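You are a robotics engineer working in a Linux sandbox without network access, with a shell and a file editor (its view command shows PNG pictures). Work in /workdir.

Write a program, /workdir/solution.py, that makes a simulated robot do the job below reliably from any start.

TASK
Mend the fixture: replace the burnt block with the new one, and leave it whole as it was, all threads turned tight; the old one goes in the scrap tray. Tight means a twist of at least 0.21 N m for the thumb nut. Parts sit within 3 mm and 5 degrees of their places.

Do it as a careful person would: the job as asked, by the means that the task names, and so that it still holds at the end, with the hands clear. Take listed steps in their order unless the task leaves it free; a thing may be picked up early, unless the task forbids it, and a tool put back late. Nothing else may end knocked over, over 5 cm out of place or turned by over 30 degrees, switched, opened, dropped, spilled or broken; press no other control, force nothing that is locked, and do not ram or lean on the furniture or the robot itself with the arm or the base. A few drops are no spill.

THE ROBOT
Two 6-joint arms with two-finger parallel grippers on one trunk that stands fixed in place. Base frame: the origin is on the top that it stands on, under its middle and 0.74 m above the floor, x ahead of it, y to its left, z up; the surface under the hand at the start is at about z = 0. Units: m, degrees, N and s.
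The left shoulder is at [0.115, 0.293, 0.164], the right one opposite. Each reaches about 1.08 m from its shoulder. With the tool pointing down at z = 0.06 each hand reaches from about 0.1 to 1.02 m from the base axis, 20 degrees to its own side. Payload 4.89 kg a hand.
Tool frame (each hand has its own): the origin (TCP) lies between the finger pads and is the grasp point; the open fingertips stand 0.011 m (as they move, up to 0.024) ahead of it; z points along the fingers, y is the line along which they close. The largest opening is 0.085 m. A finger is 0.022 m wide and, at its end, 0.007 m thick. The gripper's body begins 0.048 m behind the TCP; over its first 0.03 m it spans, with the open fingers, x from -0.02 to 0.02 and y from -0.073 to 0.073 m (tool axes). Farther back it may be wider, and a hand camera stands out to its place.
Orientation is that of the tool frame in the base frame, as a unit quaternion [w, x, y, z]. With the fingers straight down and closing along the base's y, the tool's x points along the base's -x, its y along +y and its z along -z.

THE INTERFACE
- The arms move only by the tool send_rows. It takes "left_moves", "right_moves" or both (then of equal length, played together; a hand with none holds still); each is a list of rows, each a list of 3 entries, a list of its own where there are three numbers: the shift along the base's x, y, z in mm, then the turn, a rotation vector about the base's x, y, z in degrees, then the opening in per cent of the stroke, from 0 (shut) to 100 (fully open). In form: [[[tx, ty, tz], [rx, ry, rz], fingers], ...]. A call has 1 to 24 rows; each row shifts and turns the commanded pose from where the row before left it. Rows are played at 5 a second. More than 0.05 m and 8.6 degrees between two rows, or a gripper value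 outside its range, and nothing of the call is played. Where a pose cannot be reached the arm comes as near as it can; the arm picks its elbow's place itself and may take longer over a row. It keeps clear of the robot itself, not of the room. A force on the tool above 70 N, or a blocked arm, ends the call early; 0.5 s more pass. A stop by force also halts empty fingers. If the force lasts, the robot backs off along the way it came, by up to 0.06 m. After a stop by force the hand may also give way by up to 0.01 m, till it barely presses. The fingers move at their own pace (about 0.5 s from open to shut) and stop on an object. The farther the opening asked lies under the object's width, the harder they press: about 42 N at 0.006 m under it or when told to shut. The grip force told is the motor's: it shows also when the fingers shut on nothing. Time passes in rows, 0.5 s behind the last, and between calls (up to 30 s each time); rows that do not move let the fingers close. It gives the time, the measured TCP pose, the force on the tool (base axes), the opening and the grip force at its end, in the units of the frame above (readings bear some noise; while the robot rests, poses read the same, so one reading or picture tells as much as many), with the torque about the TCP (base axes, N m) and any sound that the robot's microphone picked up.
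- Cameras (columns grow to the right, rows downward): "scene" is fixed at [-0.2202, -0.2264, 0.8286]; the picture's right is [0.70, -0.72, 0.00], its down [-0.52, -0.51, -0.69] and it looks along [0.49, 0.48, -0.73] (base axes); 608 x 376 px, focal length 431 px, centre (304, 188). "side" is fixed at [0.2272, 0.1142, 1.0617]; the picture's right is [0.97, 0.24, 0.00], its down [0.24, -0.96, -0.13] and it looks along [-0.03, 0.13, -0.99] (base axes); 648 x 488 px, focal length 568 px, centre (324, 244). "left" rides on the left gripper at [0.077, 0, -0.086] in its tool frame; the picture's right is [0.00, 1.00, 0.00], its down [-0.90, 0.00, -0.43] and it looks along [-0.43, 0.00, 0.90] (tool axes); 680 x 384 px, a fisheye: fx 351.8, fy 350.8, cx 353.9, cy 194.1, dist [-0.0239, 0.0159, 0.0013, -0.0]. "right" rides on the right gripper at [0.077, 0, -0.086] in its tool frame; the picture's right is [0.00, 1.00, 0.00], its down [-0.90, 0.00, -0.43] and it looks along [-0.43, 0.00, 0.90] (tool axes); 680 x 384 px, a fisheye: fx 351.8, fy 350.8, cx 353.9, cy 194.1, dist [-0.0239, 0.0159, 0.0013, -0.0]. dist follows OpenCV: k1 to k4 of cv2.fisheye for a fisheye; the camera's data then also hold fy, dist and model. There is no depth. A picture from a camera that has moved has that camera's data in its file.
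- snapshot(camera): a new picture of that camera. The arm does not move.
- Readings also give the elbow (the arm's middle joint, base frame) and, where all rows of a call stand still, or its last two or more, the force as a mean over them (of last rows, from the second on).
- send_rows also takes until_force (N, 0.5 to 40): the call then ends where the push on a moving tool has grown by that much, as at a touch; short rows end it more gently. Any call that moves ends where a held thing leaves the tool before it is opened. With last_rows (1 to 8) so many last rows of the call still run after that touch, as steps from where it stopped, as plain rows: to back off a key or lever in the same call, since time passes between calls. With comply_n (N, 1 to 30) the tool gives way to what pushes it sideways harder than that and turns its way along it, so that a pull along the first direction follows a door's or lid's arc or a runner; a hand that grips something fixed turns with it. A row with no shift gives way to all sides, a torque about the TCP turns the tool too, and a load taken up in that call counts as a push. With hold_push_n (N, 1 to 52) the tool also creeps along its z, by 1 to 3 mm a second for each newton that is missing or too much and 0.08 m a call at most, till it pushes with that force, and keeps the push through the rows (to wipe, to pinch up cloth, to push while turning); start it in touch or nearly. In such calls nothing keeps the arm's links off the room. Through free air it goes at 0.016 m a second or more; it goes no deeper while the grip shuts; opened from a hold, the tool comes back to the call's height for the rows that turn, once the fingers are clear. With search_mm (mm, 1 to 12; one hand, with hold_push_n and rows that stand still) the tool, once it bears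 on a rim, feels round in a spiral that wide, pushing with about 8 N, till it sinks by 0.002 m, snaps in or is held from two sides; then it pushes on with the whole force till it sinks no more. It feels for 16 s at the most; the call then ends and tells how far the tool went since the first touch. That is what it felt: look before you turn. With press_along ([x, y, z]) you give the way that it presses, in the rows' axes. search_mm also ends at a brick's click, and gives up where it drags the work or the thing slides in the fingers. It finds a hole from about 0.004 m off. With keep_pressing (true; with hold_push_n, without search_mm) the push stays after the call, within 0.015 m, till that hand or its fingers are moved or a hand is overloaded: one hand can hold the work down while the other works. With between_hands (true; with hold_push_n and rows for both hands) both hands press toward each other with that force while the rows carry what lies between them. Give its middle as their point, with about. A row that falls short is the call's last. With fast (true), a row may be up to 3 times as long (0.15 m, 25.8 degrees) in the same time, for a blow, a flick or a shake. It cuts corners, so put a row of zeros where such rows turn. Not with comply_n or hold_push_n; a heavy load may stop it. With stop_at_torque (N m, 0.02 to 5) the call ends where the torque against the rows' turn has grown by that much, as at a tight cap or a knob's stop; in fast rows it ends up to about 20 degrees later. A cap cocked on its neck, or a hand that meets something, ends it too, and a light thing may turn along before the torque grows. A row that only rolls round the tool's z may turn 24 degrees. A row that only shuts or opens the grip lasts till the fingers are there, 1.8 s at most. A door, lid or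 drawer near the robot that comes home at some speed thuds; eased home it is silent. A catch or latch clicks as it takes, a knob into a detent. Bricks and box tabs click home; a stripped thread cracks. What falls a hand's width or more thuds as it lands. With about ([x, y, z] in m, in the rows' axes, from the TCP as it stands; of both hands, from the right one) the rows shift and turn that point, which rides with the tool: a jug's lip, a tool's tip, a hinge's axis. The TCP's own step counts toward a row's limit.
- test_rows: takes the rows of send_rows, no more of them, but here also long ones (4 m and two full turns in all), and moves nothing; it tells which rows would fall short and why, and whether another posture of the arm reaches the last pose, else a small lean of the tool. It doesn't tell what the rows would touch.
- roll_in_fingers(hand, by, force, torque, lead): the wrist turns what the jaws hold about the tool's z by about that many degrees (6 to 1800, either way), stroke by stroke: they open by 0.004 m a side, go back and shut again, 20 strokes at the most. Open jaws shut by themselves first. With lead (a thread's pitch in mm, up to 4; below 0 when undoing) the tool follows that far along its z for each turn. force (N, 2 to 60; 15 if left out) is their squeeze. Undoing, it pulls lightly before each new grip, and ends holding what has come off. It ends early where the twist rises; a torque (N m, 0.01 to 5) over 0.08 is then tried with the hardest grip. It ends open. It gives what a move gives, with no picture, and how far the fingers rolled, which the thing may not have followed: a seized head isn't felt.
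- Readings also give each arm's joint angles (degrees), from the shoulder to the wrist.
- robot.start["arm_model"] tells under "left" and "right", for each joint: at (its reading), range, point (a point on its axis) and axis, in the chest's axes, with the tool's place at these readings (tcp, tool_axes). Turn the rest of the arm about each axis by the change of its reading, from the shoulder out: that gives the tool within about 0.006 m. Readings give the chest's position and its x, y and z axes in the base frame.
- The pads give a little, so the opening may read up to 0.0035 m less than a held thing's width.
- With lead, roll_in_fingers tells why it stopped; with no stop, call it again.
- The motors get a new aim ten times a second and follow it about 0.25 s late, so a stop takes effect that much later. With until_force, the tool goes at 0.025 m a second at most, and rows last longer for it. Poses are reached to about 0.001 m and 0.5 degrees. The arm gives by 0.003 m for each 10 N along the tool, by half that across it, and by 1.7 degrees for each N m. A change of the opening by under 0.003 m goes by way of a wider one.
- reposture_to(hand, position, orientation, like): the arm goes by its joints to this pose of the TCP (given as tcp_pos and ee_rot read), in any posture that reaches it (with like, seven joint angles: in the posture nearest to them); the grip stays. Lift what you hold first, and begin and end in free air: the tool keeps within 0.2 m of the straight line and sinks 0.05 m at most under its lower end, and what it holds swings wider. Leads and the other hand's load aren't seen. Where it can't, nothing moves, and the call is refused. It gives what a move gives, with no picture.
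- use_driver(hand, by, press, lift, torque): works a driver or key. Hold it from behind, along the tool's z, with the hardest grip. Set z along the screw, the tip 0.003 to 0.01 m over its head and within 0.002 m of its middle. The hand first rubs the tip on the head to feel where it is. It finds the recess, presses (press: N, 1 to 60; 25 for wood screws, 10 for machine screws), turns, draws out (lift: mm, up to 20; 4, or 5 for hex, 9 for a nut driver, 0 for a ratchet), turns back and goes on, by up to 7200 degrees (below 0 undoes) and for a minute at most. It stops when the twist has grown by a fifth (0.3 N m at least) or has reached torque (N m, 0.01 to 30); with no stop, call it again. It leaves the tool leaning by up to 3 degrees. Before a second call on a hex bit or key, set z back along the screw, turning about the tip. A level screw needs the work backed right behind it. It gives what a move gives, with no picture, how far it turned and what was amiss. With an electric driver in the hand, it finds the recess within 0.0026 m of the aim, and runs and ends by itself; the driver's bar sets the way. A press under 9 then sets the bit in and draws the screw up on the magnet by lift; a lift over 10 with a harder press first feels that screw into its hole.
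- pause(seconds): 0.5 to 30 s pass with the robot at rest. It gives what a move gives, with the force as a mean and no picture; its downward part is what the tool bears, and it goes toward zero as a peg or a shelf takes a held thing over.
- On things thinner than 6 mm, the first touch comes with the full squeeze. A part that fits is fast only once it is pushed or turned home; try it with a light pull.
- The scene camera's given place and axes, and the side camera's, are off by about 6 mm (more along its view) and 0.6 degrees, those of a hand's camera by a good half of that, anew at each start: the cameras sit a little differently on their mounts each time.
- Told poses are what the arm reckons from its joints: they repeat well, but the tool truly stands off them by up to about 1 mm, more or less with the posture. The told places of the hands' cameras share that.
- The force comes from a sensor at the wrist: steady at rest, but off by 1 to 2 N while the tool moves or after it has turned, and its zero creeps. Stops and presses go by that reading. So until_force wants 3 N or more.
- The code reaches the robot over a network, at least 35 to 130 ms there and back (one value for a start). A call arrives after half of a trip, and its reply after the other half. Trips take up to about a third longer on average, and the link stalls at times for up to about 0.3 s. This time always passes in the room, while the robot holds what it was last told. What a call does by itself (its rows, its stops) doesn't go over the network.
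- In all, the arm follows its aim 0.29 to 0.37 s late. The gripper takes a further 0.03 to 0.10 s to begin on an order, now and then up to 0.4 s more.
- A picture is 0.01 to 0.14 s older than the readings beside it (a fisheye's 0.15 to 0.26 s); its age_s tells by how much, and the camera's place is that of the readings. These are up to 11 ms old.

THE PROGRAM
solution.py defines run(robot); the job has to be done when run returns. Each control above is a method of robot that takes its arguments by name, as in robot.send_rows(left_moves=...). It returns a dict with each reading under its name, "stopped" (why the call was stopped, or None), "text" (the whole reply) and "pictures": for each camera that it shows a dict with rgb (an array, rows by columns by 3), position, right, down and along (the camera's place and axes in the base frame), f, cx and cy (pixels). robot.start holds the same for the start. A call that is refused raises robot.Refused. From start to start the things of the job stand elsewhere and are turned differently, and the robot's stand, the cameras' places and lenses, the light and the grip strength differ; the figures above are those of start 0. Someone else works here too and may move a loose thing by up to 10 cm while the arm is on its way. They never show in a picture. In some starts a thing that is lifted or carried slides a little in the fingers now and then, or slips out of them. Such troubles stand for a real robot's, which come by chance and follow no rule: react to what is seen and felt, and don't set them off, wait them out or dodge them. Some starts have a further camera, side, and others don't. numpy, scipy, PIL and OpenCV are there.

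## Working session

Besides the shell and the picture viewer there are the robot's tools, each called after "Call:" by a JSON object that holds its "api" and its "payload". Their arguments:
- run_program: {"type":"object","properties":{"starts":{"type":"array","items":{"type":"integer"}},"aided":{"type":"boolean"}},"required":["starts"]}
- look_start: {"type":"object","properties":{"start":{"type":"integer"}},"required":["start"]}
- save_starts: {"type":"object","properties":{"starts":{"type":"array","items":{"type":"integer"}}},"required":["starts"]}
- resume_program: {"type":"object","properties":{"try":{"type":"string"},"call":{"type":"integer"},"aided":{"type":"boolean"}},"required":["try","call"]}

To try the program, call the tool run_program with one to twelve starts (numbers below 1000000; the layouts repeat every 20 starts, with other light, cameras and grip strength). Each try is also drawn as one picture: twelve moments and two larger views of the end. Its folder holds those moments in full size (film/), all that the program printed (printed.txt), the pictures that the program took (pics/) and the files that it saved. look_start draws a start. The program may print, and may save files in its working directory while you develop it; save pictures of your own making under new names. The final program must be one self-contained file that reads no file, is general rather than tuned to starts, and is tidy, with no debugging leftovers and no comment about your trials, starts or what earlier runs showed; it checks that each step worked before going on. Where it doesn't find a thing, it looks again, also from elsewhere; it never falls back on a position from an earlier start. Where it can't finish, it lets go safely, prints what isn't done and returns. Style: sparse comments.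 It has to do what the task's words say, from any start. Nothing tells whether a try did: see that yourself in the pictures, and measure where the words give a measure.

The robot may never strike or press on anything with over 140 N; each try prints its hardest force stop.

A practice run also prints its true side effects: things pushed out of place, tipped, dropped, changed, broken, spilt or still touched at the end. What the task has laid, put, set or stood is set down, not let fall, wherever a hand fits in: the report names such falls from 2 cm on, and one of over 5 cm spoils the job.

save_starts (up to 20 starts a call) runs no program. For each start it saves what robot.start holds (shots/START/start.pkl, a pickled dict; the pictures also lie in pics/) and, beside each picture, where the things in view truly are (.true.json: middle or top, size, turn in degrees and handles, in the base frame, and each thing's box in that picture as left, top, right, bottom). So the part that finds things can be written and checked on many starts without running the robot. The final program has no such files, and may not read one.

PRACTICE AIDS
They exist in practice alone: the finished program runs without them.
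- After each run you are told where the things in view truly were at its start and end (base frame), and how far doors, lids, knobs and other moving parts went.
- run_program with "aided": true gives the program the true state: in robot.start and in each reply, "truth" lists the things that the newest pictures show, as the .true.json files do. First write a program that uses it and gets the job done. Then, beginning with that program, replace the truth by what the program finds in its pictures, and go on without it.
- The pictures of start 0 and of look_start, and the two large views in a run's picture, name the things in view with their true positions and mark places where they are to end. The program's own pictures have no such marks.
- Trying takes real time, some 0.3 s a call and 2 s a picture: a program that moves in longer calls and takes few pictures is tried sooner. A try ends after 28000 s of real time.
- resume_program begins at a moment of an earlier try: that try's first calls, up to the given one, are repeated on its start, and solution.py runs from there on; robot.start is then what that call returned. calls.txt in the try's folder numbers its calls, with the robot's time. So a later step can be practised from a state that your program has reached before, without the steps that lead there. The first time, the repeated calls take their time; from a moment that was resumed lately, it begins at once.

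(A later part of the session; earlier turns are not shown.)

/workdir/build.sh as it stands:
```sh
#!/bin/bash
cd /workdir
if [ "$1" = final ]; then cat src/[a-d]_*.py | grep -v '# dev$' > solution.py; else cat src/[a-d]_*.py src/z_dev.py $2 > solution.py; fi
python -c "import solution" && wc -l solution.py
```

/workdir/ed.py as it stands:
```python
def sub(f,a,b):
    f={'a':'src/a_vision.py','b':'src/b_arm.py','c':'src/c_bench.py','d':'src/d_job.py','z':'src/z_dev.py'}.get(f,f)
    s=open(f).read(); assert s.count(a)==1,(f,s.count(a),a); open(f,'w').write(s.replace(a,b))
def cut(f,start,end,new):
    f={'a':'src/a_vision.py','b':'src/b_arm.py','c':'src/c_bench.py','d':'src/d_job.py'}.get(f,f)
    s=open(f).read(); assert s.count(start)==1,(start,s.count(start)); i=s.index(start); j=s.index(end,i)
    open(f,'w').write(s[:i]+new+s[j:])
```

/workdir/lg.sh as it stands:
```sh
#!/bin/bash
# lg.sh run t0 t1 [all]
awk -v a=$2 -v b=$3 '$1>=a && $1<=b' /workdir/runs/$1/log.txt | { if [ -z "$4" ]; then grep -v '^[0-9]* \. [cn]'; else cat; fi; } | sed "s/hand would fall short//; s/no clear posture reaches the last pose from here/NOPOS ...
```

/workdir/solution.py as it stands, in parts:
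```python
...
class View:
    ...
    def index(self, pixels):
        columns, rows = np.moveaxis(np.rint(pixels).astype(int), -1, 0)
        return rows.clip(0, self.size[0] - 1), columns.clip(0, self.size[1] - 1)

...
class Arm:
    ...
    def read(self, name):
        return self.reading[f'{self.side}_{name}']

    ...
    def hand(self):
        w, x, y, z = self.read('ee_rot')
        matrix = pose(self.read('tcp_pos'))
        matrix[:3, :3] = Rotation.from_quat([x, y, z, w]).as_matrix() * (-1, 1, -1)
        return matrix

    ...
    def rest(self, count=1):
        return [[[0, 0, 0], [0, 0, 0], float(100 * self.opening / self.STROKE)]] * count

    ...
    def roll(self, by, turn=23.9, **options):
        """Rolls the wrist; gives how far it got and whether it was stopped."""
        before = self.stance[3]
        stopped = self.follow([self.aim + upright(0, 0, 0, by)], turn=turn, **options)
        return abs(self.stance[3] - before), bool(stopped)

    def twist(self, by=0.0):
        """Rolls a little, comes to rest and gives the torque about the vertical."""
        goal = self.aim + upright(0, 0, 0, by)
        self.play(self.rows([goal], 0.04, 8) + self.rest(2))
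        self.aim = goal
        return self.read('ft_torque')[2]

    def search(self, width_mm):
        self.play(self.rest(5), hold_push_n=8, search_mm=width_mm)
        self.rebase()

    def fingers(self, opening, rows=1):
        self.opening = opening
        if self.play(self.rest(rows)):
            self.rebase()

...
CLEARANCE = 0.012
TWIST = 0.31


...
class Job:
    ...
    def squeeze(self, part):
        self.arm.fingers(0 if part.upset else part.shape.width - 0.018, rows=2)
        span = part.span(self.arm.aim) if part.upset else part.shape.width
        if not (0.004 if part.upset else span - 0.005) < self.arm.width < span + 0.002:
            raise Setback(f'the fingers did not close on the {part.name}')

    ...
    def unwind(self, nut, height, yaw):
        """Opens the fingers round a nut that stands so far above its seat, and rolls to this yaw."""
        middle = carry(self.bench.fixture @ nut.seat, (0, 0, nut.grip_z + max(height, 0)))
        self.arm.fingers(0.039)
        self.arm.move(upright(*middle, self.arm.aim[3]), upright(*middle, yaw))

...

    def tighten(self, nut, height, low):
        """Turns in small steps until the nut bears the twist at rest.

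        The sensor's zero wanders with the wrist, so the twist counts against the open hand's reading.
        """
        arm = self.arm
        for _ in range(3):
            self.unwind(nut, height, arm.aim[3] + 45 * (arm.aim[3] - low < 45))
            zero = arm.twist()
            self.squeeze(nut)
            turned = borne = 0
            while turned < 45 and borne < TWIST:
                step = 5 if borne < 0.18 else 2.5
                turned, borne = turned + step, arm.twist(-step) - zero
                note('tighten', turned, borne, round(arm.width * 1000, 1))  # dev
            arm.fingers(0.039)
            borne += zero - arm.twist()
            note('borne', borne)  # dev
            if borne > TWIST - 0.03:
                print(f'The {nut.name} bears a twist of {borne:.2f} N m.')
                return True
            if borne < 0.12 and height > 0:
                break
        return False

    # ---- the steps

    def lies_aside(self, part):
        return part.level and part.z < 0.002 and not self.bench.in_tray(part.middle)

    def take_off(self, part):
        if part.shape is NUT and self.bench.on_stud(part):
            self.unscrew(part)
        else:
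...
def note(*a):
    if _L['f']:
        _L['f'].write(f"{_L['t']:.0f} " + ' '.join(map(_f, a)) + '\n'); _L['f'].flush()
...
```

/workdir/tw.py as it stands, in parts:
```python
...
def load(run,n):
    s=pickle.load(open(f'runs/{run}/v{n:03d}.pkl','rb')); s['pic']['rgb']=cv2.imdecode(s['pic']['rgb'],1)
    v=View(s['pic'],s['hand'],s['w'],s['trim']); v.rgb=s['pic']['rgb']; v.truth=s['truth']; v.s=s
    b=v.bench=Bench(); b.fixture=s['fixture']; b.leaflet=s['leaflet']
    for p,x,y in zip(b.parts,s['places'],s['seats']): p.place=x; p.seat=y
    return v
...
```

Call:
{"api": "run_program", "payload": {"starts": [29,30,33,34], "aided": true}}

```text
start 29: the program ran to its end; ended at 863 s after 526 calls; force stops 0; side effects: none; picture: runs/016_start29/film.png
truly, at the start (base frame, m): new block middle [0.394, -0.001, 0.012], turned -36.0 degrees; guide plate middle [0.29, 0.15, 0.045], turned -90.0 degrees; nest frame middle [0.29, 0.15, 0.055], turned -90.0 degrees; thumb nut middle [0.29, 0.208, 0.068], turned -90.0 degrees; thumb nut middle [0.29, 0.092, 0.068], turned -90.0 degrees; burnt block middle [0.29, 0.15, 0.034], turned -90.0 degrees; head scrap top [0.176, -0.129, 0.004], turned -5.0 degrees; fixture leaflet middle [0.579, 0.038, 0.133], turned -102.0 degrees
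truly, at the end (base frame, m): new block middle [0.29, 0.15, 0.034], turned -89.0 degrees; guide plate middle [0.29, 0.149, 0.045], turned -90.0 degrees; nest frame middle [0.29, 0.15, 0.055], turned -90.0 degrees; thumb nut middle [0.29, 0.208, 0.068], turned -115.0 degrees; thumb nut middle [0.29, 0.092, 0.068], turned -74.0 degrees; burnt block middle [0.178, -0.126, 0.016], turned -139.0 degrees; head scrap top [0.176, -0.129, 0.004], turned -5.0 degrees
The first thumb nut bears a twist of 0.40 N m.
The second thumb nut bears a twist of 0.45 N m.
breakaway [0.12, 0.2, 0.12, 0.19, 0.16, 0.13, 0.02, 0.14, 0.1, 0.06, 0.07, 0.06, 0.05, 0.05]
breakaway [0.15, 0.31, 0.1, 0.28, 0.1, 0.19, 0.22, 0.09, 0.21, 0.04, 0.02, 0.12, 0.03, 0.05]
The fixture is mended and the burnt block lies in the scrap tray.

start 30: the program ran to its end; ended at 831 s after 519 calls; force stops 0; side effects: none; picture: runs/016_start30/film.png
truly, at the start (base frame, m): new block middle [0.411, -0.113, 0.012], turned 58.0 degrees; guide plate middle [0.34, 0.1, 0.045], turned -90.0 degrees; nest frame middle [0.34, 0.1, 0.055], turned -90.0 degrees; thumb nut middle [0.34, 0.158, 0.068], turned -90.0 degrees; thumb nut middle [0.34, 0.042, 0.068], turned -90.0 degrees; burnt block middle [0.34, 0.1, 0.034], turned -90.0 degrees; head scrap top [0.264, -0.101, 0.004], turned 173.0 degrees; fixture leaflet middle [0.567, 0.164, 0.133], turned -96.0 degrees
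truly, at the end (base frame, m): new block middle [0.34, 0.1, 0.034], turned -90.0 degrees; guide plate middle [0.339, 0.1, 0.045], turned -90.0 degrees; nest frame middle [0.34, 0.1, 0.055], turned -90.0 degrees; thumb nut middle [0.34, 0.158, 0.068], turned -69.0 degrees; thumb nut middle [0.34, 0.042, 0.068], turned -26.0 degrees; burnt block middle [0.263, -0.099, 0.016], turned -142.0 degrees; head scrap top [0.264, -0.101, 0.004], turned 173.0 degrees
The first thumb nut bears a twist of 0.34 N m.
The second thumb nut bears a twist of 0.30 N m.
breakaway [0.18, 0.23, 0.03, 0.02, 0.1, 0.0, 0.16, 0.08, 0.03, 0.03, 0.07, 0.05, 0.07, 0.05]
breakaway [0.3, 0.07, 0.16, 0.13, 0.07, 0.19, 0.12, 0.08, 0.14, 0.08, 0.05, 0.09, 0.08, 0.08]
The fixture is mended and the burnt block lies in the scrap tray.

start 33: the program ran to its end; ended at 843 s after 523 calls; force stops 0; side effects: none; picture: runs/016_start33/film.png
truly, at the start (base frame, m): new block middle [0.191, -0.206, 0.012], turned -106.0 degrees; guide plate middle [0.34, 0.05, 0.045], turned -90.0 degrees; nest frame middle [0.34, 0.05, 0.055], turned -90.0 degrees; thumb nut middle [0.34, 0.108, 0.068], turned -90.0 degrees; thumb nut middle [0.34, -0.008, 0.068], turned -90.0 degrees; burnt block middle [0.34, 0.05, 0.034], turned -90.0 degrees; head scrap top [0.349, -0.139, 0.004], turned 8.0 degrees; fixture leaflet middle [0.635, -0.048, 0.133], turned -95.0 degrees; scrap tray middle [0.349, -0.139, 0.013], turned 8.0 degrees
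truly, at the end (base frame, m): new block middle [0.34, 0.05, 0.034], turned -90.0 degrees; guide plate middle [0.34, 0.05, 0.045], turned -90.0 degrees; nest frame middle [0.341, 0.05, 0.055], turned -90.0 degrees; thumb nut middle [0.34, 0.108, 0.068], turned -72.0 degrees; thumb nut middle [0.34, -0.008, 0.068], turned -27.0 degrees; burnt block middle [0.349, -0.14, 0.016], turned -172.0 degrees; head scrap top [0.349, -0.139, 0.004], turned 8.0 degrees
Setback with the first thumb nut: the first thumb nut slipped out of the fingers
The first thumb nut bears a twist of 0.29 N m.
The second thumb nut bears a twist of 0.40 N m.
breakaway [0.29, 0.19, 0.23, 0.23, 0.25, 0.08, 0.21, 0.08, 0.19, 0.04, 0.11, 0.07, 0.09, 0.07]
breakaway [0.32, 0.17, 0.09, 0.24, 0.25, 0.11, 0.19, 0.17, 0.16, 0.13, 0.14, 0.02, 0.09, 0.08]
The fixture is mended and the burnt block lies in the scrap tray.

start 34: the program ran to its end; ended at 963 s after 573 calls; force stops 0; side effects: none; picture: runs/016_start34/film.png
truly, at the start (base frame, m): new block middle [0.286, -0.159, 0.012], turned 72.0 degrees; guide plate middle [0.34, 0.05, 0.045], turned -90.0 degrees; nest frame middle [0.34, 0.05, 0.055], turned -90.0 degrees; thumb nut middle [0.34, 0.108, 0.068], turned -90.0 degrees; thumb nut middle [0.34, -0.008, 0.068], turned -90.0 degrees; burnt block middle [0.34, 0.05, 0.034], turned -90.0 degrees; head scrap top [0.187, 0.019, 0.004], turned -55.0 degrees; fixture leaflet middle [0.553, 0.051, 0.133], turned -89.0 degrees
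truly, at the end (base frame, m): new block middle [0.34, 0.05, 0.034], turned -90.0 degrees; guide plate middle [0.34, 0.051, 0.045], turned -90.0 degrees; nest frame middle [0.34, 0.05, 0.055], turned -90.0 degrees; thumb nut middle [0.34, 0.108, 0.068], turned -75.0 degrees; thumb nut middle [0.34, -0.008, 0.068], turned -24.0 degrees; burnt block middle [0.184, 0.024, 0.016], turned -101.0 degrees; head scrap top [0.187, 0.019, 0.004], turned -55.0 degrees
Setback with the new block: the new block does not go into its seat
The first thumb nut bears a twist of 0.51 N m.
The second thumb nut bears a twist of 0.35 N m.
breakaway [0.18, 0.36, 0.24, 0.31, 0.16, 0.15, 0.06, 0.24, 0.21, 0.08, 0.16, 0.12, 0.11, 0.05]
breakaway [0.03, 0.03, 0.04, 0.18, 0.06, 0.0, 0.01, 0.14, 0.13, 0.01, 0.13, 0.04, 0.08, 0.08]
The fixture is mended and the burnt block lies in the scrap tray.
```

```bash
cd /workdir && for r in runs/016_*; do echo $r; grep -E "run down|tighten|borne" $r/log.txt | awk '{ if ($2=="tighten") printf "%s:%s ", $3, $4; else if ($2=="borne") print " => " $3; else if ($2=="run") printf "[rd %s %s] ", $4, $5; }'; done; ./lg.sh 016_start34 880 963 all 150 | tail -62
```

```text
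runs/016_start29
[rd 135 False] [rd 315 False] [rd 315 False] [rd 315 False] [rd 315 False] [rd 315 False] [rd 248 False] [rd 67 False] [rd 90 False] [rd 62 True] 5:0.18 7.50:0.40  => 0.40
[rd 135 False] [rd 270 False] [rd 270 False] [rd 270 False] [rd 270 False] [rd 270 False] [rd 270 False] [rd 204 False] [rd 66 False] [rd 90 False] [rd 63 True] 5:0.22 7.50:0.26 10.00:0.44  => 0.45
runs/016_start30
[rd 135 False] [rd 270 False] [rd 270 False] [rd 270 False] [rd 270 False] [rd 270 False] [rd 270 False] [rd 204 False] [rd 67 False] [rd 90 False] [rd 57 True] 5:0.20 7.50:0.29 10.00:0.36  => 0.34
[rd 135 False] [rd 270 False] [rd 271 False] [rd 270 False] [rd 270 False] [rd 270 False] [rd 270 False] [rd 203 False] [rd 67 False] [rd 90 False] [rd 59 True] 5:0.06 10:0.32  => 0.30
runs/016_start33
[rd 135 False] [rd 270 False] [rd 270 False] [rd 270 False] [rd 270 False] [rd 270 False] [rd 270 False] [rd 204 False] [rd 66 False] [rd 90 False] [rd 58 True] 5:0.30 7.50:0.15 12.50:0.31  => 0.29
[rd 135 False] [rd 270 False] [rd 270 False] [rd 270 False] [rd 270 False] [rd 270 False] [rd 270 False] [rd 205 False] [rd 65 False] [rd 90 False] [rd 61 True] 5:0.14 10:0.40  => 0.40
runs/016_start34
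[rd 135 False] [rd 270 False] [rd 270 False] [rd 270 False] [rd 270 False] [rd 270 False] [rd 270 False] [rd 111 False] [rd 90 False] [rd 70 False] [rd 90 False] [rd 52 True] 5:0.17 10:0.21 12.50:0.20 15.00:0.16 20.00:0.53  => 0.51
[rd 135 False] [rd 270 False] [rd 270 False] [rd 270 False] [rd 270 False] [rd 270 False] [rd 270 False] [rd 203 False] [rd 67 False] [rd 90 False] [rd 58 True] 5:0.29 7.50:0.26 10.00:0.33  => 0.35
886 . c514 r {'seconds': 30} [340.2 50. 125.2] j 45.10 135.10 F [6.8, -8.9, -8.8] Tz 0.17 w 85.20 g 0.00 
890 . c516 r  [340.2 107.1 136.5] j 49.00 -13.90 F [0.9, -1.8, -1.4] Tz 0.03 w 85.20 g 0.00 
890 . view 66
890 try first thumb nut [339.7 108.1 60.7 y17.7 t0.7] [339.6 107.8 60.4 y17.7 t0.9] 1.00
890 locate first thumb nut [339.6 107.8 60.4 y17.7 t0.9]
892 . c519 r  [339.7 107.6 111.9] j 49.10 -13.70 F [0.6, -1.5, -0.6] Tz 0.05 w 85.20 g 0.10 
893 . c520 r  [339.7 107.5 111.9] j 49.10 -13.70 F [0.8, -1.6, -1.0] Tz 0.04 w 44.00 g 0.00 
896 . c521 r {'uf': 6} [340.1 108.1 86.5] j 49.10 -13.70 F [-0.2, -0.6, 0.0] Tz -0.01 w 44.00 g 0.00 
897 . c522 r  [340.1 108.1 86.7] j 49.10 -13.90 F [-1.5, 1.0, 0.0] Tz 0.18 w 28.10 g 35.60 
897 hold first thumb nut [0.2 -0.0 -26.7 y-0.0 t0.2] [63. 0. 0.] 28.10
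898 . c523 r  [340. 108.1 86.7] j 49.10 -13.40 F [0.4, -0.4, -0.2] Tz -0.01 w 39.30 g 0.10 
899 . c524 r  [340. 108.1 86.7] j 49.10 -13.40 F [0.2, -0.3, -0.1] Tz 0.00 w 39.30 g 0.10 
900 . c525 r  [340.1 108.1 86.7] j 49.10 -13.40 F [0.0, -0.5, -0.3] Tz -0.01 w 39.30 g 0.00 
902 . c526 r  [340. 108.1 86.9] j 49.10 -13.60 F [0.5, 0.4, -0.1] Tz 0.24 w 28.10 g 35.70 
903 . c527 r  [340. 108.1 86.8] j 49.10 -14.90 F [0.3, 0.1, -0.2] Tz -0.19 w 27.50 g 36.00 
904 . c528 r  [340. 108.1 86.8] j 49.20 -16.10 F [1.0, -0.2, -0.1] Tz -0.37 w 27.50 g 35.50 
905 . c529 r  [340. 108.1 86.8] j 49.10 -17.60 F [-0.6, -0.8, 1.8] Tz -0.25 w 27.50 g 35.90 
907 . c530 r  [340. 108. 86.8] j 49.10 -19.20 F [0.9, -0.9, 0.8] Tz -0.32 w 27.50 g 36.00 
908 . c531 r  [340. 108. 86.7] j 49.10 -20.60 F [-2.4, -0.7, 1.5] Tz -0.17 w 28.10 g 35.80 
909 . c532 r  [340. 108. 86.7] j 49.10 -22.50 F [0.8, 1.9, 0.3] Tz -0.16 w 28.10 g 35.90 
911 . c533 r  [340. 108. 86.6] j 49.10 -23.90 F [-2.3, -1.0, 2.6] Tz -0.07 w 28.10 g 35.80 
912 . c534 r  [340. 108. 86.5] j 49.10 -25.20 F [2.1, 0.1, 0.7] Tz -0.25 w 28.10 g 35.30 
913 . c535 r  [340.1 108. 86.5] j 49.00 -26.80 F [2.1, 0.8, 0.6] Tz -0.22 w 28.10 g 35.40 
915 . c536 r  [340.1 108. 86.5] j 49.00 -28.40 F [-2.6, -0.9, 2.6] Tz -0.09 w 28.10 g 36.00 
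916 . c537 r  [340.1 108. 86.5] j 49.00 -30.10 F [2.1, 1.1, 0.4] Tz -0.17 w 28.10 g 35.90 
917 . c538 r  [340.1 108. 86.5] j 49.00 -31.50 F [2.1, 1.2, 0.3] Tz -0.13 w 28.10 g 36.20 
918 . c539 r  [340.1 108. 86.5] j 49.00 -33.10 F [0.6, 1.2, 0.7] Tz -0.12 w 28.10 g 36.00 
920 . c540 r  [340.1 108. 86.5] j 49.00 -34.60 F [-0.2, 0.8, 1.1] Tz -0.06 w 28.10 g 35.10 
921 . c541 r  [340.1 108. 86.5] j 49.00 -34.60 F [-0.3, 0.7, 1.1] Tz -0.02 w 43.20 g 0.00 
922 . c542 r  [340. 107.7 126.3] j 49.00 -34.60 F [-0.7, 0.8, 0.5] Tz -0.04 w 43.20 g 0.00 
924 . c544 r  [339.7 -8. 136. ] j 40.10 -27.90 F [0.2, 0.5, -0.3] Tz -0.01 w 43.20 g 0.00 
924 . view 67
924 try second thumb nut [339.5 -7.6 60.2 y22.6 t0.3] [339.7 -8.2 61.2 y22.6 t0.6] 1.00
924 locate second thumb nut [339.7 -8.2 61.2 y22.6 t0.6]
926 . c547 r  [340.7 -8.1 111.6] j 40.00 17.60 F [1.5, -2.3, -2.1] Tz 0.05 w 42.80 g 0.10 
929 . c548 r {'uf': 6} [340.6 -7.7 86.4] j 40.10 17.60 F [0.1, 0.3, 0.0] Tz 0.00 w 42.80 g 0.00 
931 . c549 r  [340.6 -7.6 86.6] j 40.30 17.80 F [0.4, 2.0, -0.6] Tz 0.12 w 27.50 g 35.70 
931 hold second thumb nut [-0.7 0.0 -26.6 y-0.0 t0.2] [23. 0. 0.] 27.50
932 . c550 r  [340.6 -7.6 86.5] j 40.30 17.80 F [0.1, 0.0, -0.7] Tz -0.01 w 39.30 g 0.00 
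933 . c551 r  [340.6 -7.6 86.6] j 40.30 17.80 F [-0.2, -0.3, -0.2] Tz 0.00 w 39.30 g 0.00 
934 . c552 r  [340.6 -7.6 86.6] j 40.30 17.80 F [0.2, -0.2, -0.2] Tz -0.01 w 39.30 g 0.00 
935 . c553 r  [340.1 -7.9 86.7] j 40.20 17.60 F [-1.3, 0.3, 0.4] Tz 0.13 w 27.50 g 35.40 
937 . c554 r  [340.1 -7.8 86.6] j 40.20 16.40 F [-0.3, 0.4, 0.5] Tz -0.04 w 27.50 g 35.50 
938 . c555 r  [340.1 -7.8 86.6] j 40.20 15.00 F [-0.9, 1.7, 0.1] Tz -0.04 w 27.50 g 35.80 
939 . c556 r  [340.1 -7.8 86.6] j 40.20 13.40 F [-0.5, 0.3, 1.0] Tz -0.05 w 27.50 g 35.70 
941 . c557 r  [340.1 -7.8 86.5] j 40.20 11.90 F [-0.3, -0.6, 1.0] Tz -0.19 w 27.50 g 35.10 
942 . c558 r  [340.1 -7.8 86.5] j 40.20 10.30 F [-0.6, 1.6, 0.3] Tz -0.07 w 27.50 g 35.70 
943 . c559 r  [340.1 -7.8 86.5] j 40.20 8.80 F [-0.8, 0.4, 0.6] Tz -0.01 w 27.50 g 36.20 
944 . c560 r  [340.1 -7.8 86.4] j 40.20 7.30 F [-0.8, -0.5, 1.0] Tz -0.02 w 27.50 g 35.40 
946 . c561 r  [340.1 -7.8 86.4] j 40.20 5.80 F [0.6, 0.2, 0.3] Tz -0.15 w 27.50 g 36.20 
947 . c562 r  [340.1 -7.8 86.4] j 40.20 4.10 F [0.2, 1.0, 0.6] Tz -0.14 w 27.50 g 35.40 
948 . c563 r  [340.1 -7.8 86.4] j 40.10 2.60 F [-2.3, 0.4, 2.1] Tz -0.02 w 27.50 g 35.70 
950 . c564 r  [340.1 -7.8 86.4] j 40.20 1.10 F [0.2, 0.5, 1.0] Tz -0.14 w 27.50 g 35.40 
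951 . c565 r  [340.1 -7.8 86.4] j 40.10 -0.30 F [-1.4, 1.1, 0.9] Tz -0.05 w 27.50 g 35.70 
952 . c566 r  [340.1 -7.8 86.4] j 40.20 -1.90 F [-1.0, 0.7, 1.4] Tz -0.09 w 27.50 g 35.50 
954 . c567 r  [340.1 -7.8 86.4] j 40.20 -3.40 F [-1.4, 0.9, 1.4] Tz -0.09 w 27.50 g 36.40 
955 . c568 r  [340.1 -7.8 86.4] j 40.20 -3.40 F [-0.7, 1.0, 0.9] Tz -0.06 w 42.80 g 0.10 
956 . c569 r  [339.8 -8. 126.3] j 40.20 -3.40 F [-0.6, 1.3, 1.0] Tz -0.05 w 43.20 g 0.10 
958 . c571 r  [339.7 50.3 199.4] j 45.10 44.80 F [1.4, -1.6, -2.0] Tz -0.01 w 42.80 g 0.00 
962 . c573 r  [ 440.2 -310.8 580.3] j -3.90 -3.80 F [0.9, -1.6, -1.5] Tz 0.02 w 42.80 g 0.10 
962 END
```

```bash
cd /workdir && ls runs/016_start34 | grep -v '^v' ; tail -5 runs/016_start34/calls.txt; python - <<'EOF'
import pickle,glob
f=sorted(glob.glob('runs/016_start34/v*.pkl'))[-1]
d=pickle.load(open(f,'rb'))
for t in d['truth']: print(t)
EOF
```

```text
calls.txt
film
film.png
log.txt
pics
printed.txt
solution.py
569 956.1 s send_rows
570 956.3 s test_rows
571 958.4 s send_rows
572 958.5 s test_rows
573 962.5 s send_rows
{'name': 'new block', 'centre': [0.34, 0.05, 0.034], 'size': [0.044, 0.03, 0.024], 'yaw': -90.0, 'tilt': 0, 'foot_top_z': [0.022, 0.046]}
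{'name': 'guide plate', 'centre': [0.34, 0.051, 0.045], 'size': [0.14, 0.05, 0.01], 'yaw': -90.0, 'tilt': 0, 'foot_top_z': [0.04, 0.05]}
{'name': 'nest frame', 'centre': [0.34, 0.05, 0.055], 'size': [0.14, 0.05, 0.01], 'yaw': -90.0, 'tilt': 0, 'foot_top_z': [0.05, 0.06]}
{'name': 'thumb nut', 'centre': [0.34, 0.108, 0.068], 'size': [0.03, 0.03, 0.016], 'yaw': -75.0, 'tilt': 0, 'foot_top_z': [0.06, 0.076]}
{'name': 'thumb nut', 'centre': [0.34, -0.008, 0.068], 'size': [0.03, 0.03, 0.016], 'yaw': -44.0, 'tilt': 0, 'foot_top_z': [0.06, 0.076]}
{'name': 'burnt block', 'centre': [0.184, 0.024, 0.016], 'size': [0.044, 0.03, 0.024], 'yaw': -101.0, 'tilt': 0, 'foot_top_z': [0.004, 0.028]}
{'name': 'head scrap', 'top': [0.187, 0.019, 0.004], 'size': [0.104, 0.094], 'yaw': -55.0}
{'name': 'scrap tray', 'centre': [0.187, 0.019, 0.013], 'size': [0.11, 0.1, 0.025], 'yaw': -55.0, 'tilt': 0, 'foot_top_z': [0.0, 0.025]}
{'name': 'fixture leaflet', 'centre': [0.553, 0.051, 0.133], 'size': [0.42, 0.193, 0.265], 'yaw': -89.0, 'tilt': 0, 'foot_top_z': [0.0, 0.265]}
```

```bash
cd /workdir && ls dev; grep -n -B3 -A22 "run down 52" runs/016_start34/log.txt | cut -c1-200 | head -40; cat > dev/exp_twist.py <<'EOF'
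import numpy as np
def run(robot):
    def rows(turn, opening, rest=2):
        return robot.send_rows(right_moves=[[[0,0,0],[0,0,turn],opening]] + [[[0,0,0],[0,0,0],opening]]*rest)
    def sample(tag, n=10):
        rs = [robot.pause(seconds=0.5) for _ in range(n)]
        t = np.array([r['right_ft_torque'][2] for r in rs]); r = rs[-1]
        yaws = [x['yaw'] for x in r.get('truth') or [] if x['name'] == 'thumb nut']
        print(tag, 'j', r['right_joint angles'][6], 'w', r['right_width'], yaws, f'mean {t.mean():.3f} sd {t.std():.3f}', np.sort(t).tolist())
        return t.mean()
    OPEN, SHUT = 100*39/85, 100*11.6/85
    sample('asis', 6)
    rows(0, OPEN); zero = sample('open', 2); rows(0, SHUT); sample('shut', 8)
    for i in range(14):
        r = rows(-2.5, SHUT)
        extra = [t for t in r['text'].split('\n') if not t.startswith(('left', 'right', 'chest', 'time', 'stopped', 'truth'))]
        if extra: print(str(extra)[:200])
        if sample(f'{2.5*(i+1)}') - zero > 0.55: break
    rows(0, OPEN); sample('open', 2)
EOF
cp dev/exp_twist.py solution.py
```

```text
base.py
e1.py
e2.py
e3.py
e4.py
e5.py
e6.py
e7.py
src_010
src_013
src_015
t10.txt
tri.pkl
x_check.py
x_drop.py
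x_slip.py
507-693 . c412 r {'stop_at_torque': 0.18} [339.9 108. 86.7] j 49.10 -40.80 F [0.8, -2.2, -1.8] Tz 0.02 w 27.50 g 36.20 
508-693 run down 90 False 27.50 [0.8, -2.2, -1.8]
509-696 . c413 r {'stop_at_torque': 0.18} [339.9 108. 86.6] j 49.00 11.70 F [2.1, -2.8, -2.6] Tz -0.06 w 27.50 g 36.00 stopped in row 8 (right hand): the torque grew by the amount asked; the commanded
510:696 run down 52 True 27.50 [2.1, -2.8, -2.6]
511-697 . c414 r  [339.9 108. 86.6] j 49.00 11.60 F [2.4, -2.4, -2.6] Tz 0.03 w 38.80 g 0.00 
512-698 . c415 r  [339.9 108. 86.6] j 49.00 11.60 F [2.2, -2.6, -2.5] Tz 0.04 w 38.80 g 0.10 
513-699 . c416 r  [339.9 108.1 86.6] j 49.00 11.60 F [2.0, -2.3, -2.2] Tz 0.04 w 38.80 g 0.10 
514-701 . c417 r  [339.9 108. 86.7] j 49.00 11.60 F [1.7, -2.1, -2.3] Tz 0.04 w 27.50 g 36.00 
515-702 . c418 r  [339.9 108. 86.7] j 49.00 16.20 F [1.6, -2.4, -2.9] Tz 0.21 w 27.50 g 35.90 
516-702 tighten 5 0.17 27.50
517-703 . c419 r  [339.9 108. 86.6] j 49.00 21.00 F [3.1, -3.7, -3.0] Tz 0.25 w 27.50 g 35.20 
518-703 tighten 10 0.21 27.50
519-705 . c420 r  [339.9 108.1 86.6] j 49.00 23.60 F [2.1, -3.8, -3.3] Tz 0.24 w 27.50 g 36.30 
520-705 tighten 12.50 0.20 27.50
521-706 . c421 r  [339.9 108.1 86.5] j 49.00 25.90 F [1.5, -5.2, -2.1] Tz 0.20 w 27.50 g 35.90 
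522-706 tighten 15.00 0.16 27.50
523-707 . c422 r  [340. 108.1 86.5] j 49.00 30.70 F [4.5, -1.7, -3.8] Tz 0.57 w 28.10 g 35.00 
524-707 tighten 20.00 0.53 28.10
525-708 . c423 r  [339.8 108. 87.5] j 49.00 31.40 F [2.6, -3.4, -4.1] Tz 0.06 w 39.30 g 0.00 
526-710 . c424 r  [339.9 108. 87.5] j 49.00 31.40 F [2.3, -3.3, -3.8] Tz 0.06 w 39.30 g 0.10 
527-710 borne 0.51
528-711 . c425 r  [339.8 108. 87.5] j 49.00 31.40 F [2.6, -3.4, -3.7] Tz 0.07 w 44.00 g 0.10 
529-712 . c426 r  [339.6 108.2 127.4] j 49.10 31.40 F [2.6, -3.4, -4.2] Tz 0.06 w 44.00 g 0.00 
530-714 . c428 r  [340.1 109. 136. ] j 49.20 -13.50 F [0.6, -1.3, -1.6] Tz 0.03 w 44.00 g 0.00 
531-714 . view 60
532-714 try first thumb nut [339.8 108.5 60.0 y17.7 t0.0] [339.7 108.1 60.7 y17.7 t0.7] 1.00
```

Call:
{"api": "resume_program", "payload": {"try": "016_start34", "call": 413, "aided": true}}

```text
start 34: the program ran to its end; ended at 899 s after 175 calls; force stops 0; side effects: none; picture: runs/017_start34/film.png
truly, at the start (base frame, m): new block middle [0.286, -0.159, 0.012], turned 72.0 degrees; guide plate middle [0.34, 0.05, 0.045], turned -90.0 degrees; nest frame middle [0.34, 0.05, 0.055], turned -90.0 degrees; thumb nut middle [0.34, 0.108, 0.068], turned -90.0 degrees; thumb nut middle [0.34, -0.008, 0.068], turned -90.0 degrees; burnt block middle [0.34, 0.05, 0.034], turned -90.0 degrees; head scrap top [0.187, 0.019, 0.004], turned -55.0 degrees; fixture leaflet middle [0.553, 0.051, 0.133], turned -89.0 degrees
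truly, at the end (base frame, m): new block middle [0.34, 0.05, 0.034], turned -90.0 degrees; guide plate middle [0.34, 0.051, 0.045], turned -90.0 degrees; nest frame middle [0.34, 0.05, 0.055], turned -90.0 degrees; thumb nut middle [0.34, 0.108, 0.068], turned -106.0 degrees; thumb nut middle [0.275, -0.079, 0.008], turned -26.0 degrees; burnt block middle [0.184, 0.024, 0.016], turned -101.0 degrees; head scrap top [0.187, 0.019, 0.004], turned -55.0 degrees; scrap tray middle [0.187, 0.019, 0.013], turned -55.0 degrees; fixture leaflet middle [0.553, 0.051, 0.133], turned -89.0 degrees
asis j 11.5 w 0.0275 [-75.0, -26.0] mean 0.010 sd 0.006 [0.0, 0.01, 0.01, 0.01, 0.01, 0.02]
open j 11.5 w 0.0388 [-75.0, -26.0] mean 0.040 sd 0.000 [0.04, 0.04]
shut j 11.5 w 0.0275 [-75.0, -26.0] mean 0.029 sd 0.011 [0.01, 0.02, 0.02, 0.03, 0.03, 0.04, 0.04, 0.04]
2.5 j 14.0 w 0.0275 [-77.0, -26.0] mean 0.074 sd 0.063 [-0.01, 0.0, 0.01, 0.03, 0.05, 0.09, 0.12, 0.13, 0.16, 0.16]
5.0 j 16.4 w 0.0275 [-80.0, -26.0] mean 0.064 sd 0.065 [-0.03, -0.01, 0.02, 0.02, 0.05, 0.07, 0.07, 0.12, 0.16, 0.17]
7.5 j 18.9 w 0.0275 [-82.0, -26.0] mean 0.113 sd 0.088 [-0.01, 0.01, 0.02, 0.06, 0.09, 0.11, 0.2, 0.21, 0.22, 0.22]
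10.0 j 21.3 w 0.0275 [-84.0, -26.0] mean 0.088 sd 0.076 [-0.01, 0.03, 0.04, 0.05, 0.06, 0.07, 0.09, 0.09, 0.22, 0.24]
12.5 j 23.7 w 0.0275 [-87.0, -26.0] mean 0.173 sd 0.095 [0.01, 0.05, 0.09, 0.1, 0.2, 0.23, 0.25, 0.26, 0.26, 0.28]
15.0 j 26.2 w 0.0275 [-89.0, -26.0] mean 0.219 sd 0.058 [0.11, 0.16, 0.17, 0.21, 0.22, 0.23, 0.24, 0.26, 0.26, 0.33]
17.5 j 28.6 w 0.0275 [-91.0, -26.0] mean 0.233 sd 0.075 [0.09, 0.13, 0.19, 0.19, 0.26, 0.27, 0.28, 0.29, 0.31, 0.32]
20.0 j 31.1 w 0.0275 [-93.0, -26.0] mean 0.216 sd 0.090 [0.11, 0.11, 0.14, 0.15, 0.15, 0.22, 0.3, 0.32, 0.32, 0.34]
22.5 j 33.7 w 0.0281 [-96.0, -26.0] mean 0.258 sd 0.052 [0.15, 0.17, 0.26, 0.26, 0.27, 0.27, 0.28, 0.3, 0.3, 0.32]
25.0 j 36.1 w 0.0281 [-98.0, -26.0] mean 0.269 sd 0.066 [0.18, 0.18, 0.22, 0.22, 0.24, 0.29, 0.31, 0.33, 0.35, 0.37]
27.5 j 38.5 w 0.0281 [-100.0, -26.0] mean 0.263 sd 0.079 [0.2, 0.21, 0.21, 0.22, 0.23, 0.23, 0.25, 0.25, 0.38, 0.45]
30.0 j 41.1 w 0.0281 [-103.0, -26.0] mean 0.377 sd 0.098 [0.24, 0.24, 0.28, 0.34, 0.37, 0.41, 0.43, 0.44, 0.46, 0.56]
32.5 j 43.5 w 0.0281 [-105.0, -26.0] mean 0.372 sd 0.056 [0.28, 0.31, 0.31, 0.35, 0.37, 0.38, 0.4, 0.43, 0.44, 0.45]
35.0 j 45.7 w 0.0281 [-106.0, -26.0] mean 0.402 sd 0.045 [0.34, 0.35, 0.35, 0.38, 0.4, 0.41, 0.42, 0.44, 0.45, 0.48]
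open j 46.4 w 0.0393 [-106.0, -26.0] mean 0.095 sd 0.005 [0.09, 0.1]
```

```bash
cd /workdir && cat > dev/exp_twist2.py <<'EOF'
import numpy as np
def run(robot):
    def rows(turn, opening, rest=2):
        return robot.send_rows(right_moves=[[[0,0,0],[0,0,turn],opening]] + [[[0,0,0],[0,0,0],opening]]*rest)
    def extra(r):
        e = [t for t in r['text'].split('\n') if not t.startswith(('left', 'right', 'chest', 'time', 'truth'))]
        if e: print(str(e)[:400])
    def sample(tag, n=10):
        rs = [robot.pause(seconds=0.5) for _ in range(n)]
        t = np.array([r['right_ft_torque'][2] for r in rs]); r = rs[-1]
        yaws = [x['yaw'] for x in r.get('truth') or [] if x['name'] == 'thumb nut']
        print(tag, round(r['time']), 'j', r['right_joint angles'][6], 'w', r['right_width'], yaws[:1], f'mean {t.mean():.3f} sd {t.std():.3f} max {t.max()}')
        return t.mean()
    OPEN, SHUT = 100*39/85, 100*11.6/85
    for torque in (0.21, 0.3, 0.4):
        extra(robot.roll_in_fingers(hand='right', by=90, force=15, torque=torque, lead=1.25))
        sample(f'rolled {torque}', 1)
EOF
cp dev/exp_twist2.py solution.py
```

```text
(no output)
```

Call:
{"api": "resume_program", "payload": {"try": "016_start34", "call": 413, "aided": true}}

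```text
start 34: the program ran to its end; ended at 734 s after 6 calls; force stops 0; side effects: none; picture: runs/018_start34/film.png
truly, at the start (base frame, m): new block middle [0.286, -0.159, 0.012], turned 72.0 degrees; guide plate middle [0.34, 0.05, 0.045], turned -90.0 degrees; nest frame middle [0.34, 0.05, 0.055], turned -90.0 degrees; thumb nut middle [0.34, 0.108, 0.068], turned -90.0 degrees; thumb nut middle [0.34, -0.008, 0.068], turned -90.0 degrees; burnt block middle [0.34, 0.05, 0.034], turned -90.0 degrees; head scrap top [0.187, 0.019, 0.004], turned -55.0 degrees; fixture leaflet middle [0.553, 0.051, 0.133], turned -89.0 degrees
truly, at the end (base frame, m): new block middle [0.34, 0.05, 0.034], turned -90.0 degrees; guide plate middle [0.34, 0.051, 0.045], turned -90.0 degrees; nest frame middle [0.34, 0.05, 0.055], turned -90.0 degrees; thumb nut middle [0.34, 0.108, 0.068], turned -94.0 degrees; thumb nut middle [0.275, -0.079, 0.008], turned -26.0 degrees; burnt block middle [0.184, 0.024, 0.016], turned -101.0 degrees; head scrap top [0.187, 0.019, 0.004], turned -55.0 degrees; scrap tray middle [0.187, 0.019, 0.013], turned -55.0 degrees; fixture leaflet middle [0.553, 0.051, 0.133], turned -89.0 degrees
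['fingers rolled: 1.0', 'strokes: 2', 'stopped: the twist at the wrist rose to the torque asked for']
rolled 0.21 708 j 19.5 w 0.042 [-84.0] mean 0.050 sd 0.000 max 0.05
['fingers rolled: 1.0', 'strokes: 2', 'stopped: the twist at the wrist rose to the torque asked for']
rolled 0.3 721 j 24.0 w 0.042 [-88.0] mean 0.040 sd 0.000 max 0.04
['fingers rolled: 1.0', 'strokes: 2', 'stopped: the twist at the wrist rose to the torque asked for']
rolled 0.4 734 j 29.5 w 0.042 [-94.0] mean 0.060 sd 0.000 max 0.06
```

```bash
cd /workdir && python - <<'EOF'
s=open('dev/exp_twist2.py').read()
s=s[:s.index('    for torque in')]+'''    rows(0, OPEN); zero = sample('open', 1); rows(0, SHUT)
    for i in range(12):
        extra(rows(-5, SHUT))
        if i >= 3 and sample(f'{5*(i+1)}', 10) - zero > 0.6: break
    extra(rows(0, OPEN)); zero = sample('open', 2); robot.pause(seconds=30); rows(0, SHUT)
    for i in range(12):
        extra(rows(5, SHUT)); sample(f'back {5*(i+1)}', 8)
    extra(rows(0, OPEN)); sample('open', 2)
'''
open('dev/exp_twist3.py','w').write(s); open('solution.py','w').write(s)
EOF
```

```text
(no output)
```

Call:
{"api": "resume_program", "payload": {"try": "016_start34", "call": 413, "aided": true}}

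```text
start 34: the program ran to its end; ended at 984 s after 221 calls; force stops 0; side effects: none; picture: runs/019_start34/film.png
truly, at the start (base frame, m): new block middle [0.286, -0.159, 0.012], turned 72.0 degrees; guide plate middle [0.34, 0.05, 0.045], turned -90.0 degrees; nest frame middle [0.34, 0.05, 0.055], turned -90.0 degrees; thumb nut middle [0.34, 0.108, 0.068], turned -90.0 degrees; thumb nut middle [0.34, -0.008, 0.068], turned -90.0 degrees; burnt block middle [0.34, 0.05, 0.034], turned -90.0 degrees; head scrap top [0.187, 0.019, 0.004], turned -55.0 degrees; fixture leaflet middle [0.553, 0.051, 0.133], turned -89.0 degrees
truly, at the end (base frame, m): new block middle [0.34, 0.05, 0.034], turned -90.0 degrees; guide plate middle [0.34, 0.051, 0.045], turned -90.0 degrees; nest frame middle [0.34, 0.05, 0.055], turned -90.0 degrees; thumb nut middle [0.34, 0.108, 0.068], turned -75.0 degrees; thumb nut middle [0.275, -0.079, 0.008], turned -26.0 degrees; burnt block middle [0.184, 0.024, 0.016], turned -101.0 degrees; head scrap top [0.187, 0.019, 0.004], turned -55.0 degrees; scrap tray middle [0.187, 0.019, 0.013], turned -55.0 degrees; fixture leaflet middle [0.553, 0.051, 0.133], turned -89.0 degrees
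open 699 j 11.6 w 0.0388 [-75.0] mean 0.040 sd 0.000 max 0.04
20 717 j 31.2 w 0.0281 [-94.0] mean 0.221 sd 0.074 max 0.36
25 729 j 36.0 w 0.0281 [-98.0] mean 0.285 sd 0.079 max 0.38
30 742 j 40.9 w 0.0281 [-102.0] mean 0.378 sd 0.056 max 0.46
35 754 j 45.9 w 0.0284 [-103.0] mean 0.343 sd 0.024 max 0.38
40 768 j 51.1 w 0.0292 [-104.0] mean 0.283 sd 0.048 max 0.38
45 780 j 56.2 w 0.0296 [-104.0] mean 0.274 sd 0.045 max 0.35
50 793 j 61.3 w 0.0299 [-104.0] mean 0.157 sd 0.075 max 0.32
55 806 j 66.1 w 0.0299 [-104.0] mean 0.090 sd 0.045 max 0.18
60 818 j 71.6 w 0.0296 [-104.0] mean 0.022 sd 0.056 max 0.11
open 824 j 71.6 w 0.0393 [-104.0] mean 0.105 sd 0.005 max 0.11
back 5 866 j 66.5 w 0.0296 [-103.0] mean -0.011 sd 0.060 max 0.05
back 10 877 j 61.3 w 0.0299 [-103.0] mean 0.064 sd 0.061 max 0.15
back 15 887 j 56.2 w 0.0296 [-103.0] mean 0.106 sd 0.057 max 0.21
back 20 897 j 51.0 w 0.0292 [-103.0] mean 0.266 sd 0.055 max 0.34
back 25 908 j 46.0 w 0.0287 [-103.0] mean 0.360 sd 0.049 max 0.41
back 30 918 j 41.1 w 0.0281 [-103.0] mean 0.220 sd 0.077 max 0.34
back 35 928 j 36.7 w 0.0275 [-101.0] mean -0.100 sd 0.119 max 0.07
back 40 938 j 31.7 w 0.0275 [-96.0] mean -0.034 sd 0.103 max 0.11
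back 45 949 j 26.6 w 0.0275 [-90.0] mean -0.011 sd 0.104 max 0.14
back 50 959 j 21.4 w 0.0275 [-85.0] mean -0.002 sd 0.085 max 0.14
back 55 969 j 16.5 w 0.0275 [-80.0] mean 0.053 sd 0.087 max 0.16
back 60 980 j 11.7 w 0.0275 [-75.0] mean 0.043 sd 0.008 max 0.06
open 984 j 11.7 w 0.0388 [-75.0] mean 0.045 sd 0.005 max 0.05
```

```bash
cd /workdir && for r in runs/01[0-6]_*; do [ -f $r/log.txt ] && echo -n "$(basename $r) " && grep -B1 "run down" $r/log.txt | grep -o " [lr] {.*w [0-9.]* g [0-9.]*" | awk '{h=$1; w[$(NF-2)]++; g+=$NF; n++} END {if(n) {printf "%s g=%.1f ", h, g/n; for (k in w) printf "%s×%d ", k, w[k]}; print ""}'; done | grep g=
```

```text
010_start0 r g=41.7 27.60×21 
010_start1 r g=37.8 27.60×21 
010_start11 r g=32.8 27.70×22 
010_start2 r g=43.8 27.60×21 
010_start7 l g=43.8 27.70×22 
010_start8 r g=43.7 27.50×21 
013_start35 r g=31.8 27.50×23 
014_start20 r g=38.7 27.70×22 
014_start24 r g=34.8 27.50×22 
014_start31 r g=40.9 27.50×22 
014_start39 r g=43.7 27.70×21 
014_start47 r g=39.9 27.60×22 
016_start29 r g=37.8 27.50×21 
016_start30 r g=32.7 27.50×22 
016_start33 r g=40.8 27.50×22 
016_start34 r g=35.9 27.50×23 
```

```bash
cd /workdir && cat > e12.py <<'EOF'
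from ed import *
cut('b','    def twist(self','    def search(','''    def twist(self, readings=1):
        """The mean torque about the vertical, at rest."""
        torques = []
        for _ in range(readings):
            self.reading = self.robot.pause(seconds=0.5)
            torques.append(self.read('ft_torque')[2])
        return np.mean(torques)

''')
cut('d','    def tighten(self','    # ---- the steps','''    def tighten(self, nut, height, low):
        """Turns in small steps until the nut is firm or the pads begin to ride off its flats.

        A gripped nut chatters and the sensor's zero wanders with the wrist, so a twist is the mean
        of many readings and counts against those of the open hand.
        """
        arm = self.arm
        for _ in range(4):
            self.unwind(nut, height, arm.aim[3] + 45 * (arm.aim[3] - low < 45))
            twists = [arm.twist()]
            self.squeeze(nut)
            while len(twists) < 13 and arm.width < OFF_FLATS and twists[-1] - twists[0] < FIRM:
                arm.roll(-4)
                rough = arm.twist(3)
                twists.append(arm.twist(10) if rough - twists[0] > 0.13 else rough)
                note('tighten', 4 * len(twists) - 4, twists[-1] - twists[0], round(arm.width * 1000, 1))  # dev
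            overrun = 8 * (arm.width >= OFF_FLATS)
            arm.fingers(0.039)
            borne = max(twists - np.linspace(twists[0], arm.twist(), len(twists)))
            note('borne', borne)  # dev
            if borne > TIGHT + 0.02:
                print(f'The {nut.name} bears a twist of {borne:.2f} N m.')
                return True
            if borne < 0.1 and height > 0:
                break
            arm.roll(overrun)
        return False

''')
sub('d','TWIST = 0.31\n','TIGHT, FIRM = 0.21, 0.34\nOFF_FLATS = 0.0286\n')
EOF
python e12.py && ./build.sh dev; grep -n -B1 "run down .* True" runs/014_start39/log.txt | cut -c1-120; sed -i 's/for i in range(12):\n        extra(rows(5/X/' dev/exp_twist3.py; python - <<'EOF'
s=open('/workdir/dev/exp_twist2.py').read()
s=s[:s.index('    for torque in')]+'''    rows(0, OPEN); zero = sample('open', 1); rows(0, SHUT)
    for i in range(11):
        extra(rows(-5, SHUT))
        if i >= 3: sample(f'{5*(i+1)}', 8)
    extra(rows(0, OPEN)); sample('open', 2)
'''
open('/workdir/solution.py','w').write(s)
EOF
```

```text
1900 solution.py
904-1005 . c626 r {'stop_at_torque': 0.18} [339.9 258.2 86.5] j 57.00 -14.30 F [-1.4, 0.9, 0.7] Tz -0.31 w 27.70 g 43.30
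905:1005 run down 64 True 27.70 [-1.4, 0.9, 0.7]
--
1049-1175 . c736 r {'stop_at_torque': 0.18} [339.5 142. 87. ] j 51.30 22.70 F [-1.9, 0.4, 0.8] Tz -0.26 w 27.70 g 44.20 
1050:1175 run down 62 True 27.70 [-1.9, 0.4, 0.8]
```

Call:
{"api": "resume_program", "payload": {"try": "014_start39", "call": 626, "aided": true}}

```text
start 39: the program ran to its end; ended at 1098 s after 81 calls; force stops 0; side effects: none; picture: runs/020_start39/film.png
truly, at the start (base frame, m): new block middle [0.153, 0.076, 0.012], turned -64.0 degrees; guide plate middle [0.34, 0.2, 0.045], turned -90.0 degrees; nest frame middle [0.34, 0.2, 0.055], turned -90.0 degrees; thumb nut middle [0.34, 0.258, 0.068], turned -90.0 degrees; thumb nut middle [0.34, 0.142, 0.068], turned -90.0 degrees; burnt block middle [0.34, 0.2, 0.034], turned -90.0 degrees; head scrap top [0.31, -0.146, 0.004], turned -87.0 degrees; fixture leaflet middle [0.579, 0.223, 0.133], turned -89.0 degrees; scrap tray middle [0.31, -0.146, 0.013], turned -87.0 degrees
truly, at the end (base frame, m): new block middle [0.34, 0.2, 0.034], turned -90.0 degrees; guide plate middle [0.341, 0.2, 0.045], turned -90.0 degrees; nest frame middle [0.34, 0.201, 0.055], turned -90.0 degrees; thumb nut middle [0.34, 0.258, 0.068], turned -152.0 degrees; thumb nut middle [0.332, 0.05, 0.008], turned -61.0 degrees; burnt block middle [0.311, -0.144, 0.016], turned -131.0 degrees; head scrap top [0.31, -0.146, 0.004], turned -87.0 degrees; fixture leaflet middle [0.579, 0.223, 0.133], turned -89.0 degrees; scrap tray middle [0.31, -0.146, 0.013], turned -87.0 degrees
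open 1008 j -15.4 w 0.0389 [-130.0] mean -0.030 sd 0.000 max -0.03
20 1023 j 4.2 w 0.0281 [-148.0] mean 0.281 sd 0.080 max 0.43
25 1033 j 9.1 w 0.0284 [-151.0] mean 0.321 sd 0.086 max 0.49
30 1043 j 14.2 w 0.0288 [-152.0] mean 0.244 sd 0.040 max 0.31
35 1053 j 19.1 w 0.0295 [-152.0] mean 0.194 sd 0.026 max 0.25
40 1064 j 24.4 w 0.0295 [-152.0] mean 0.109 sd 0.045 max 0.16
45 1073 j 29.5 w 0.0299 [-152.0] mean 0.013 sd 0.024 max 0.05
50 1083 j 34.7 w 0.0295 [-152.0] mean -0.136 sd 0.094 max -0.01
55 1093 j 39.9 w 0.0292 [-152.0] mean -0.235 sd 0.094 max -0.09
open 1098 j 39.5 w 0.0389 [-152.0] mean -0.080 sd 0.000 max -0.08
```

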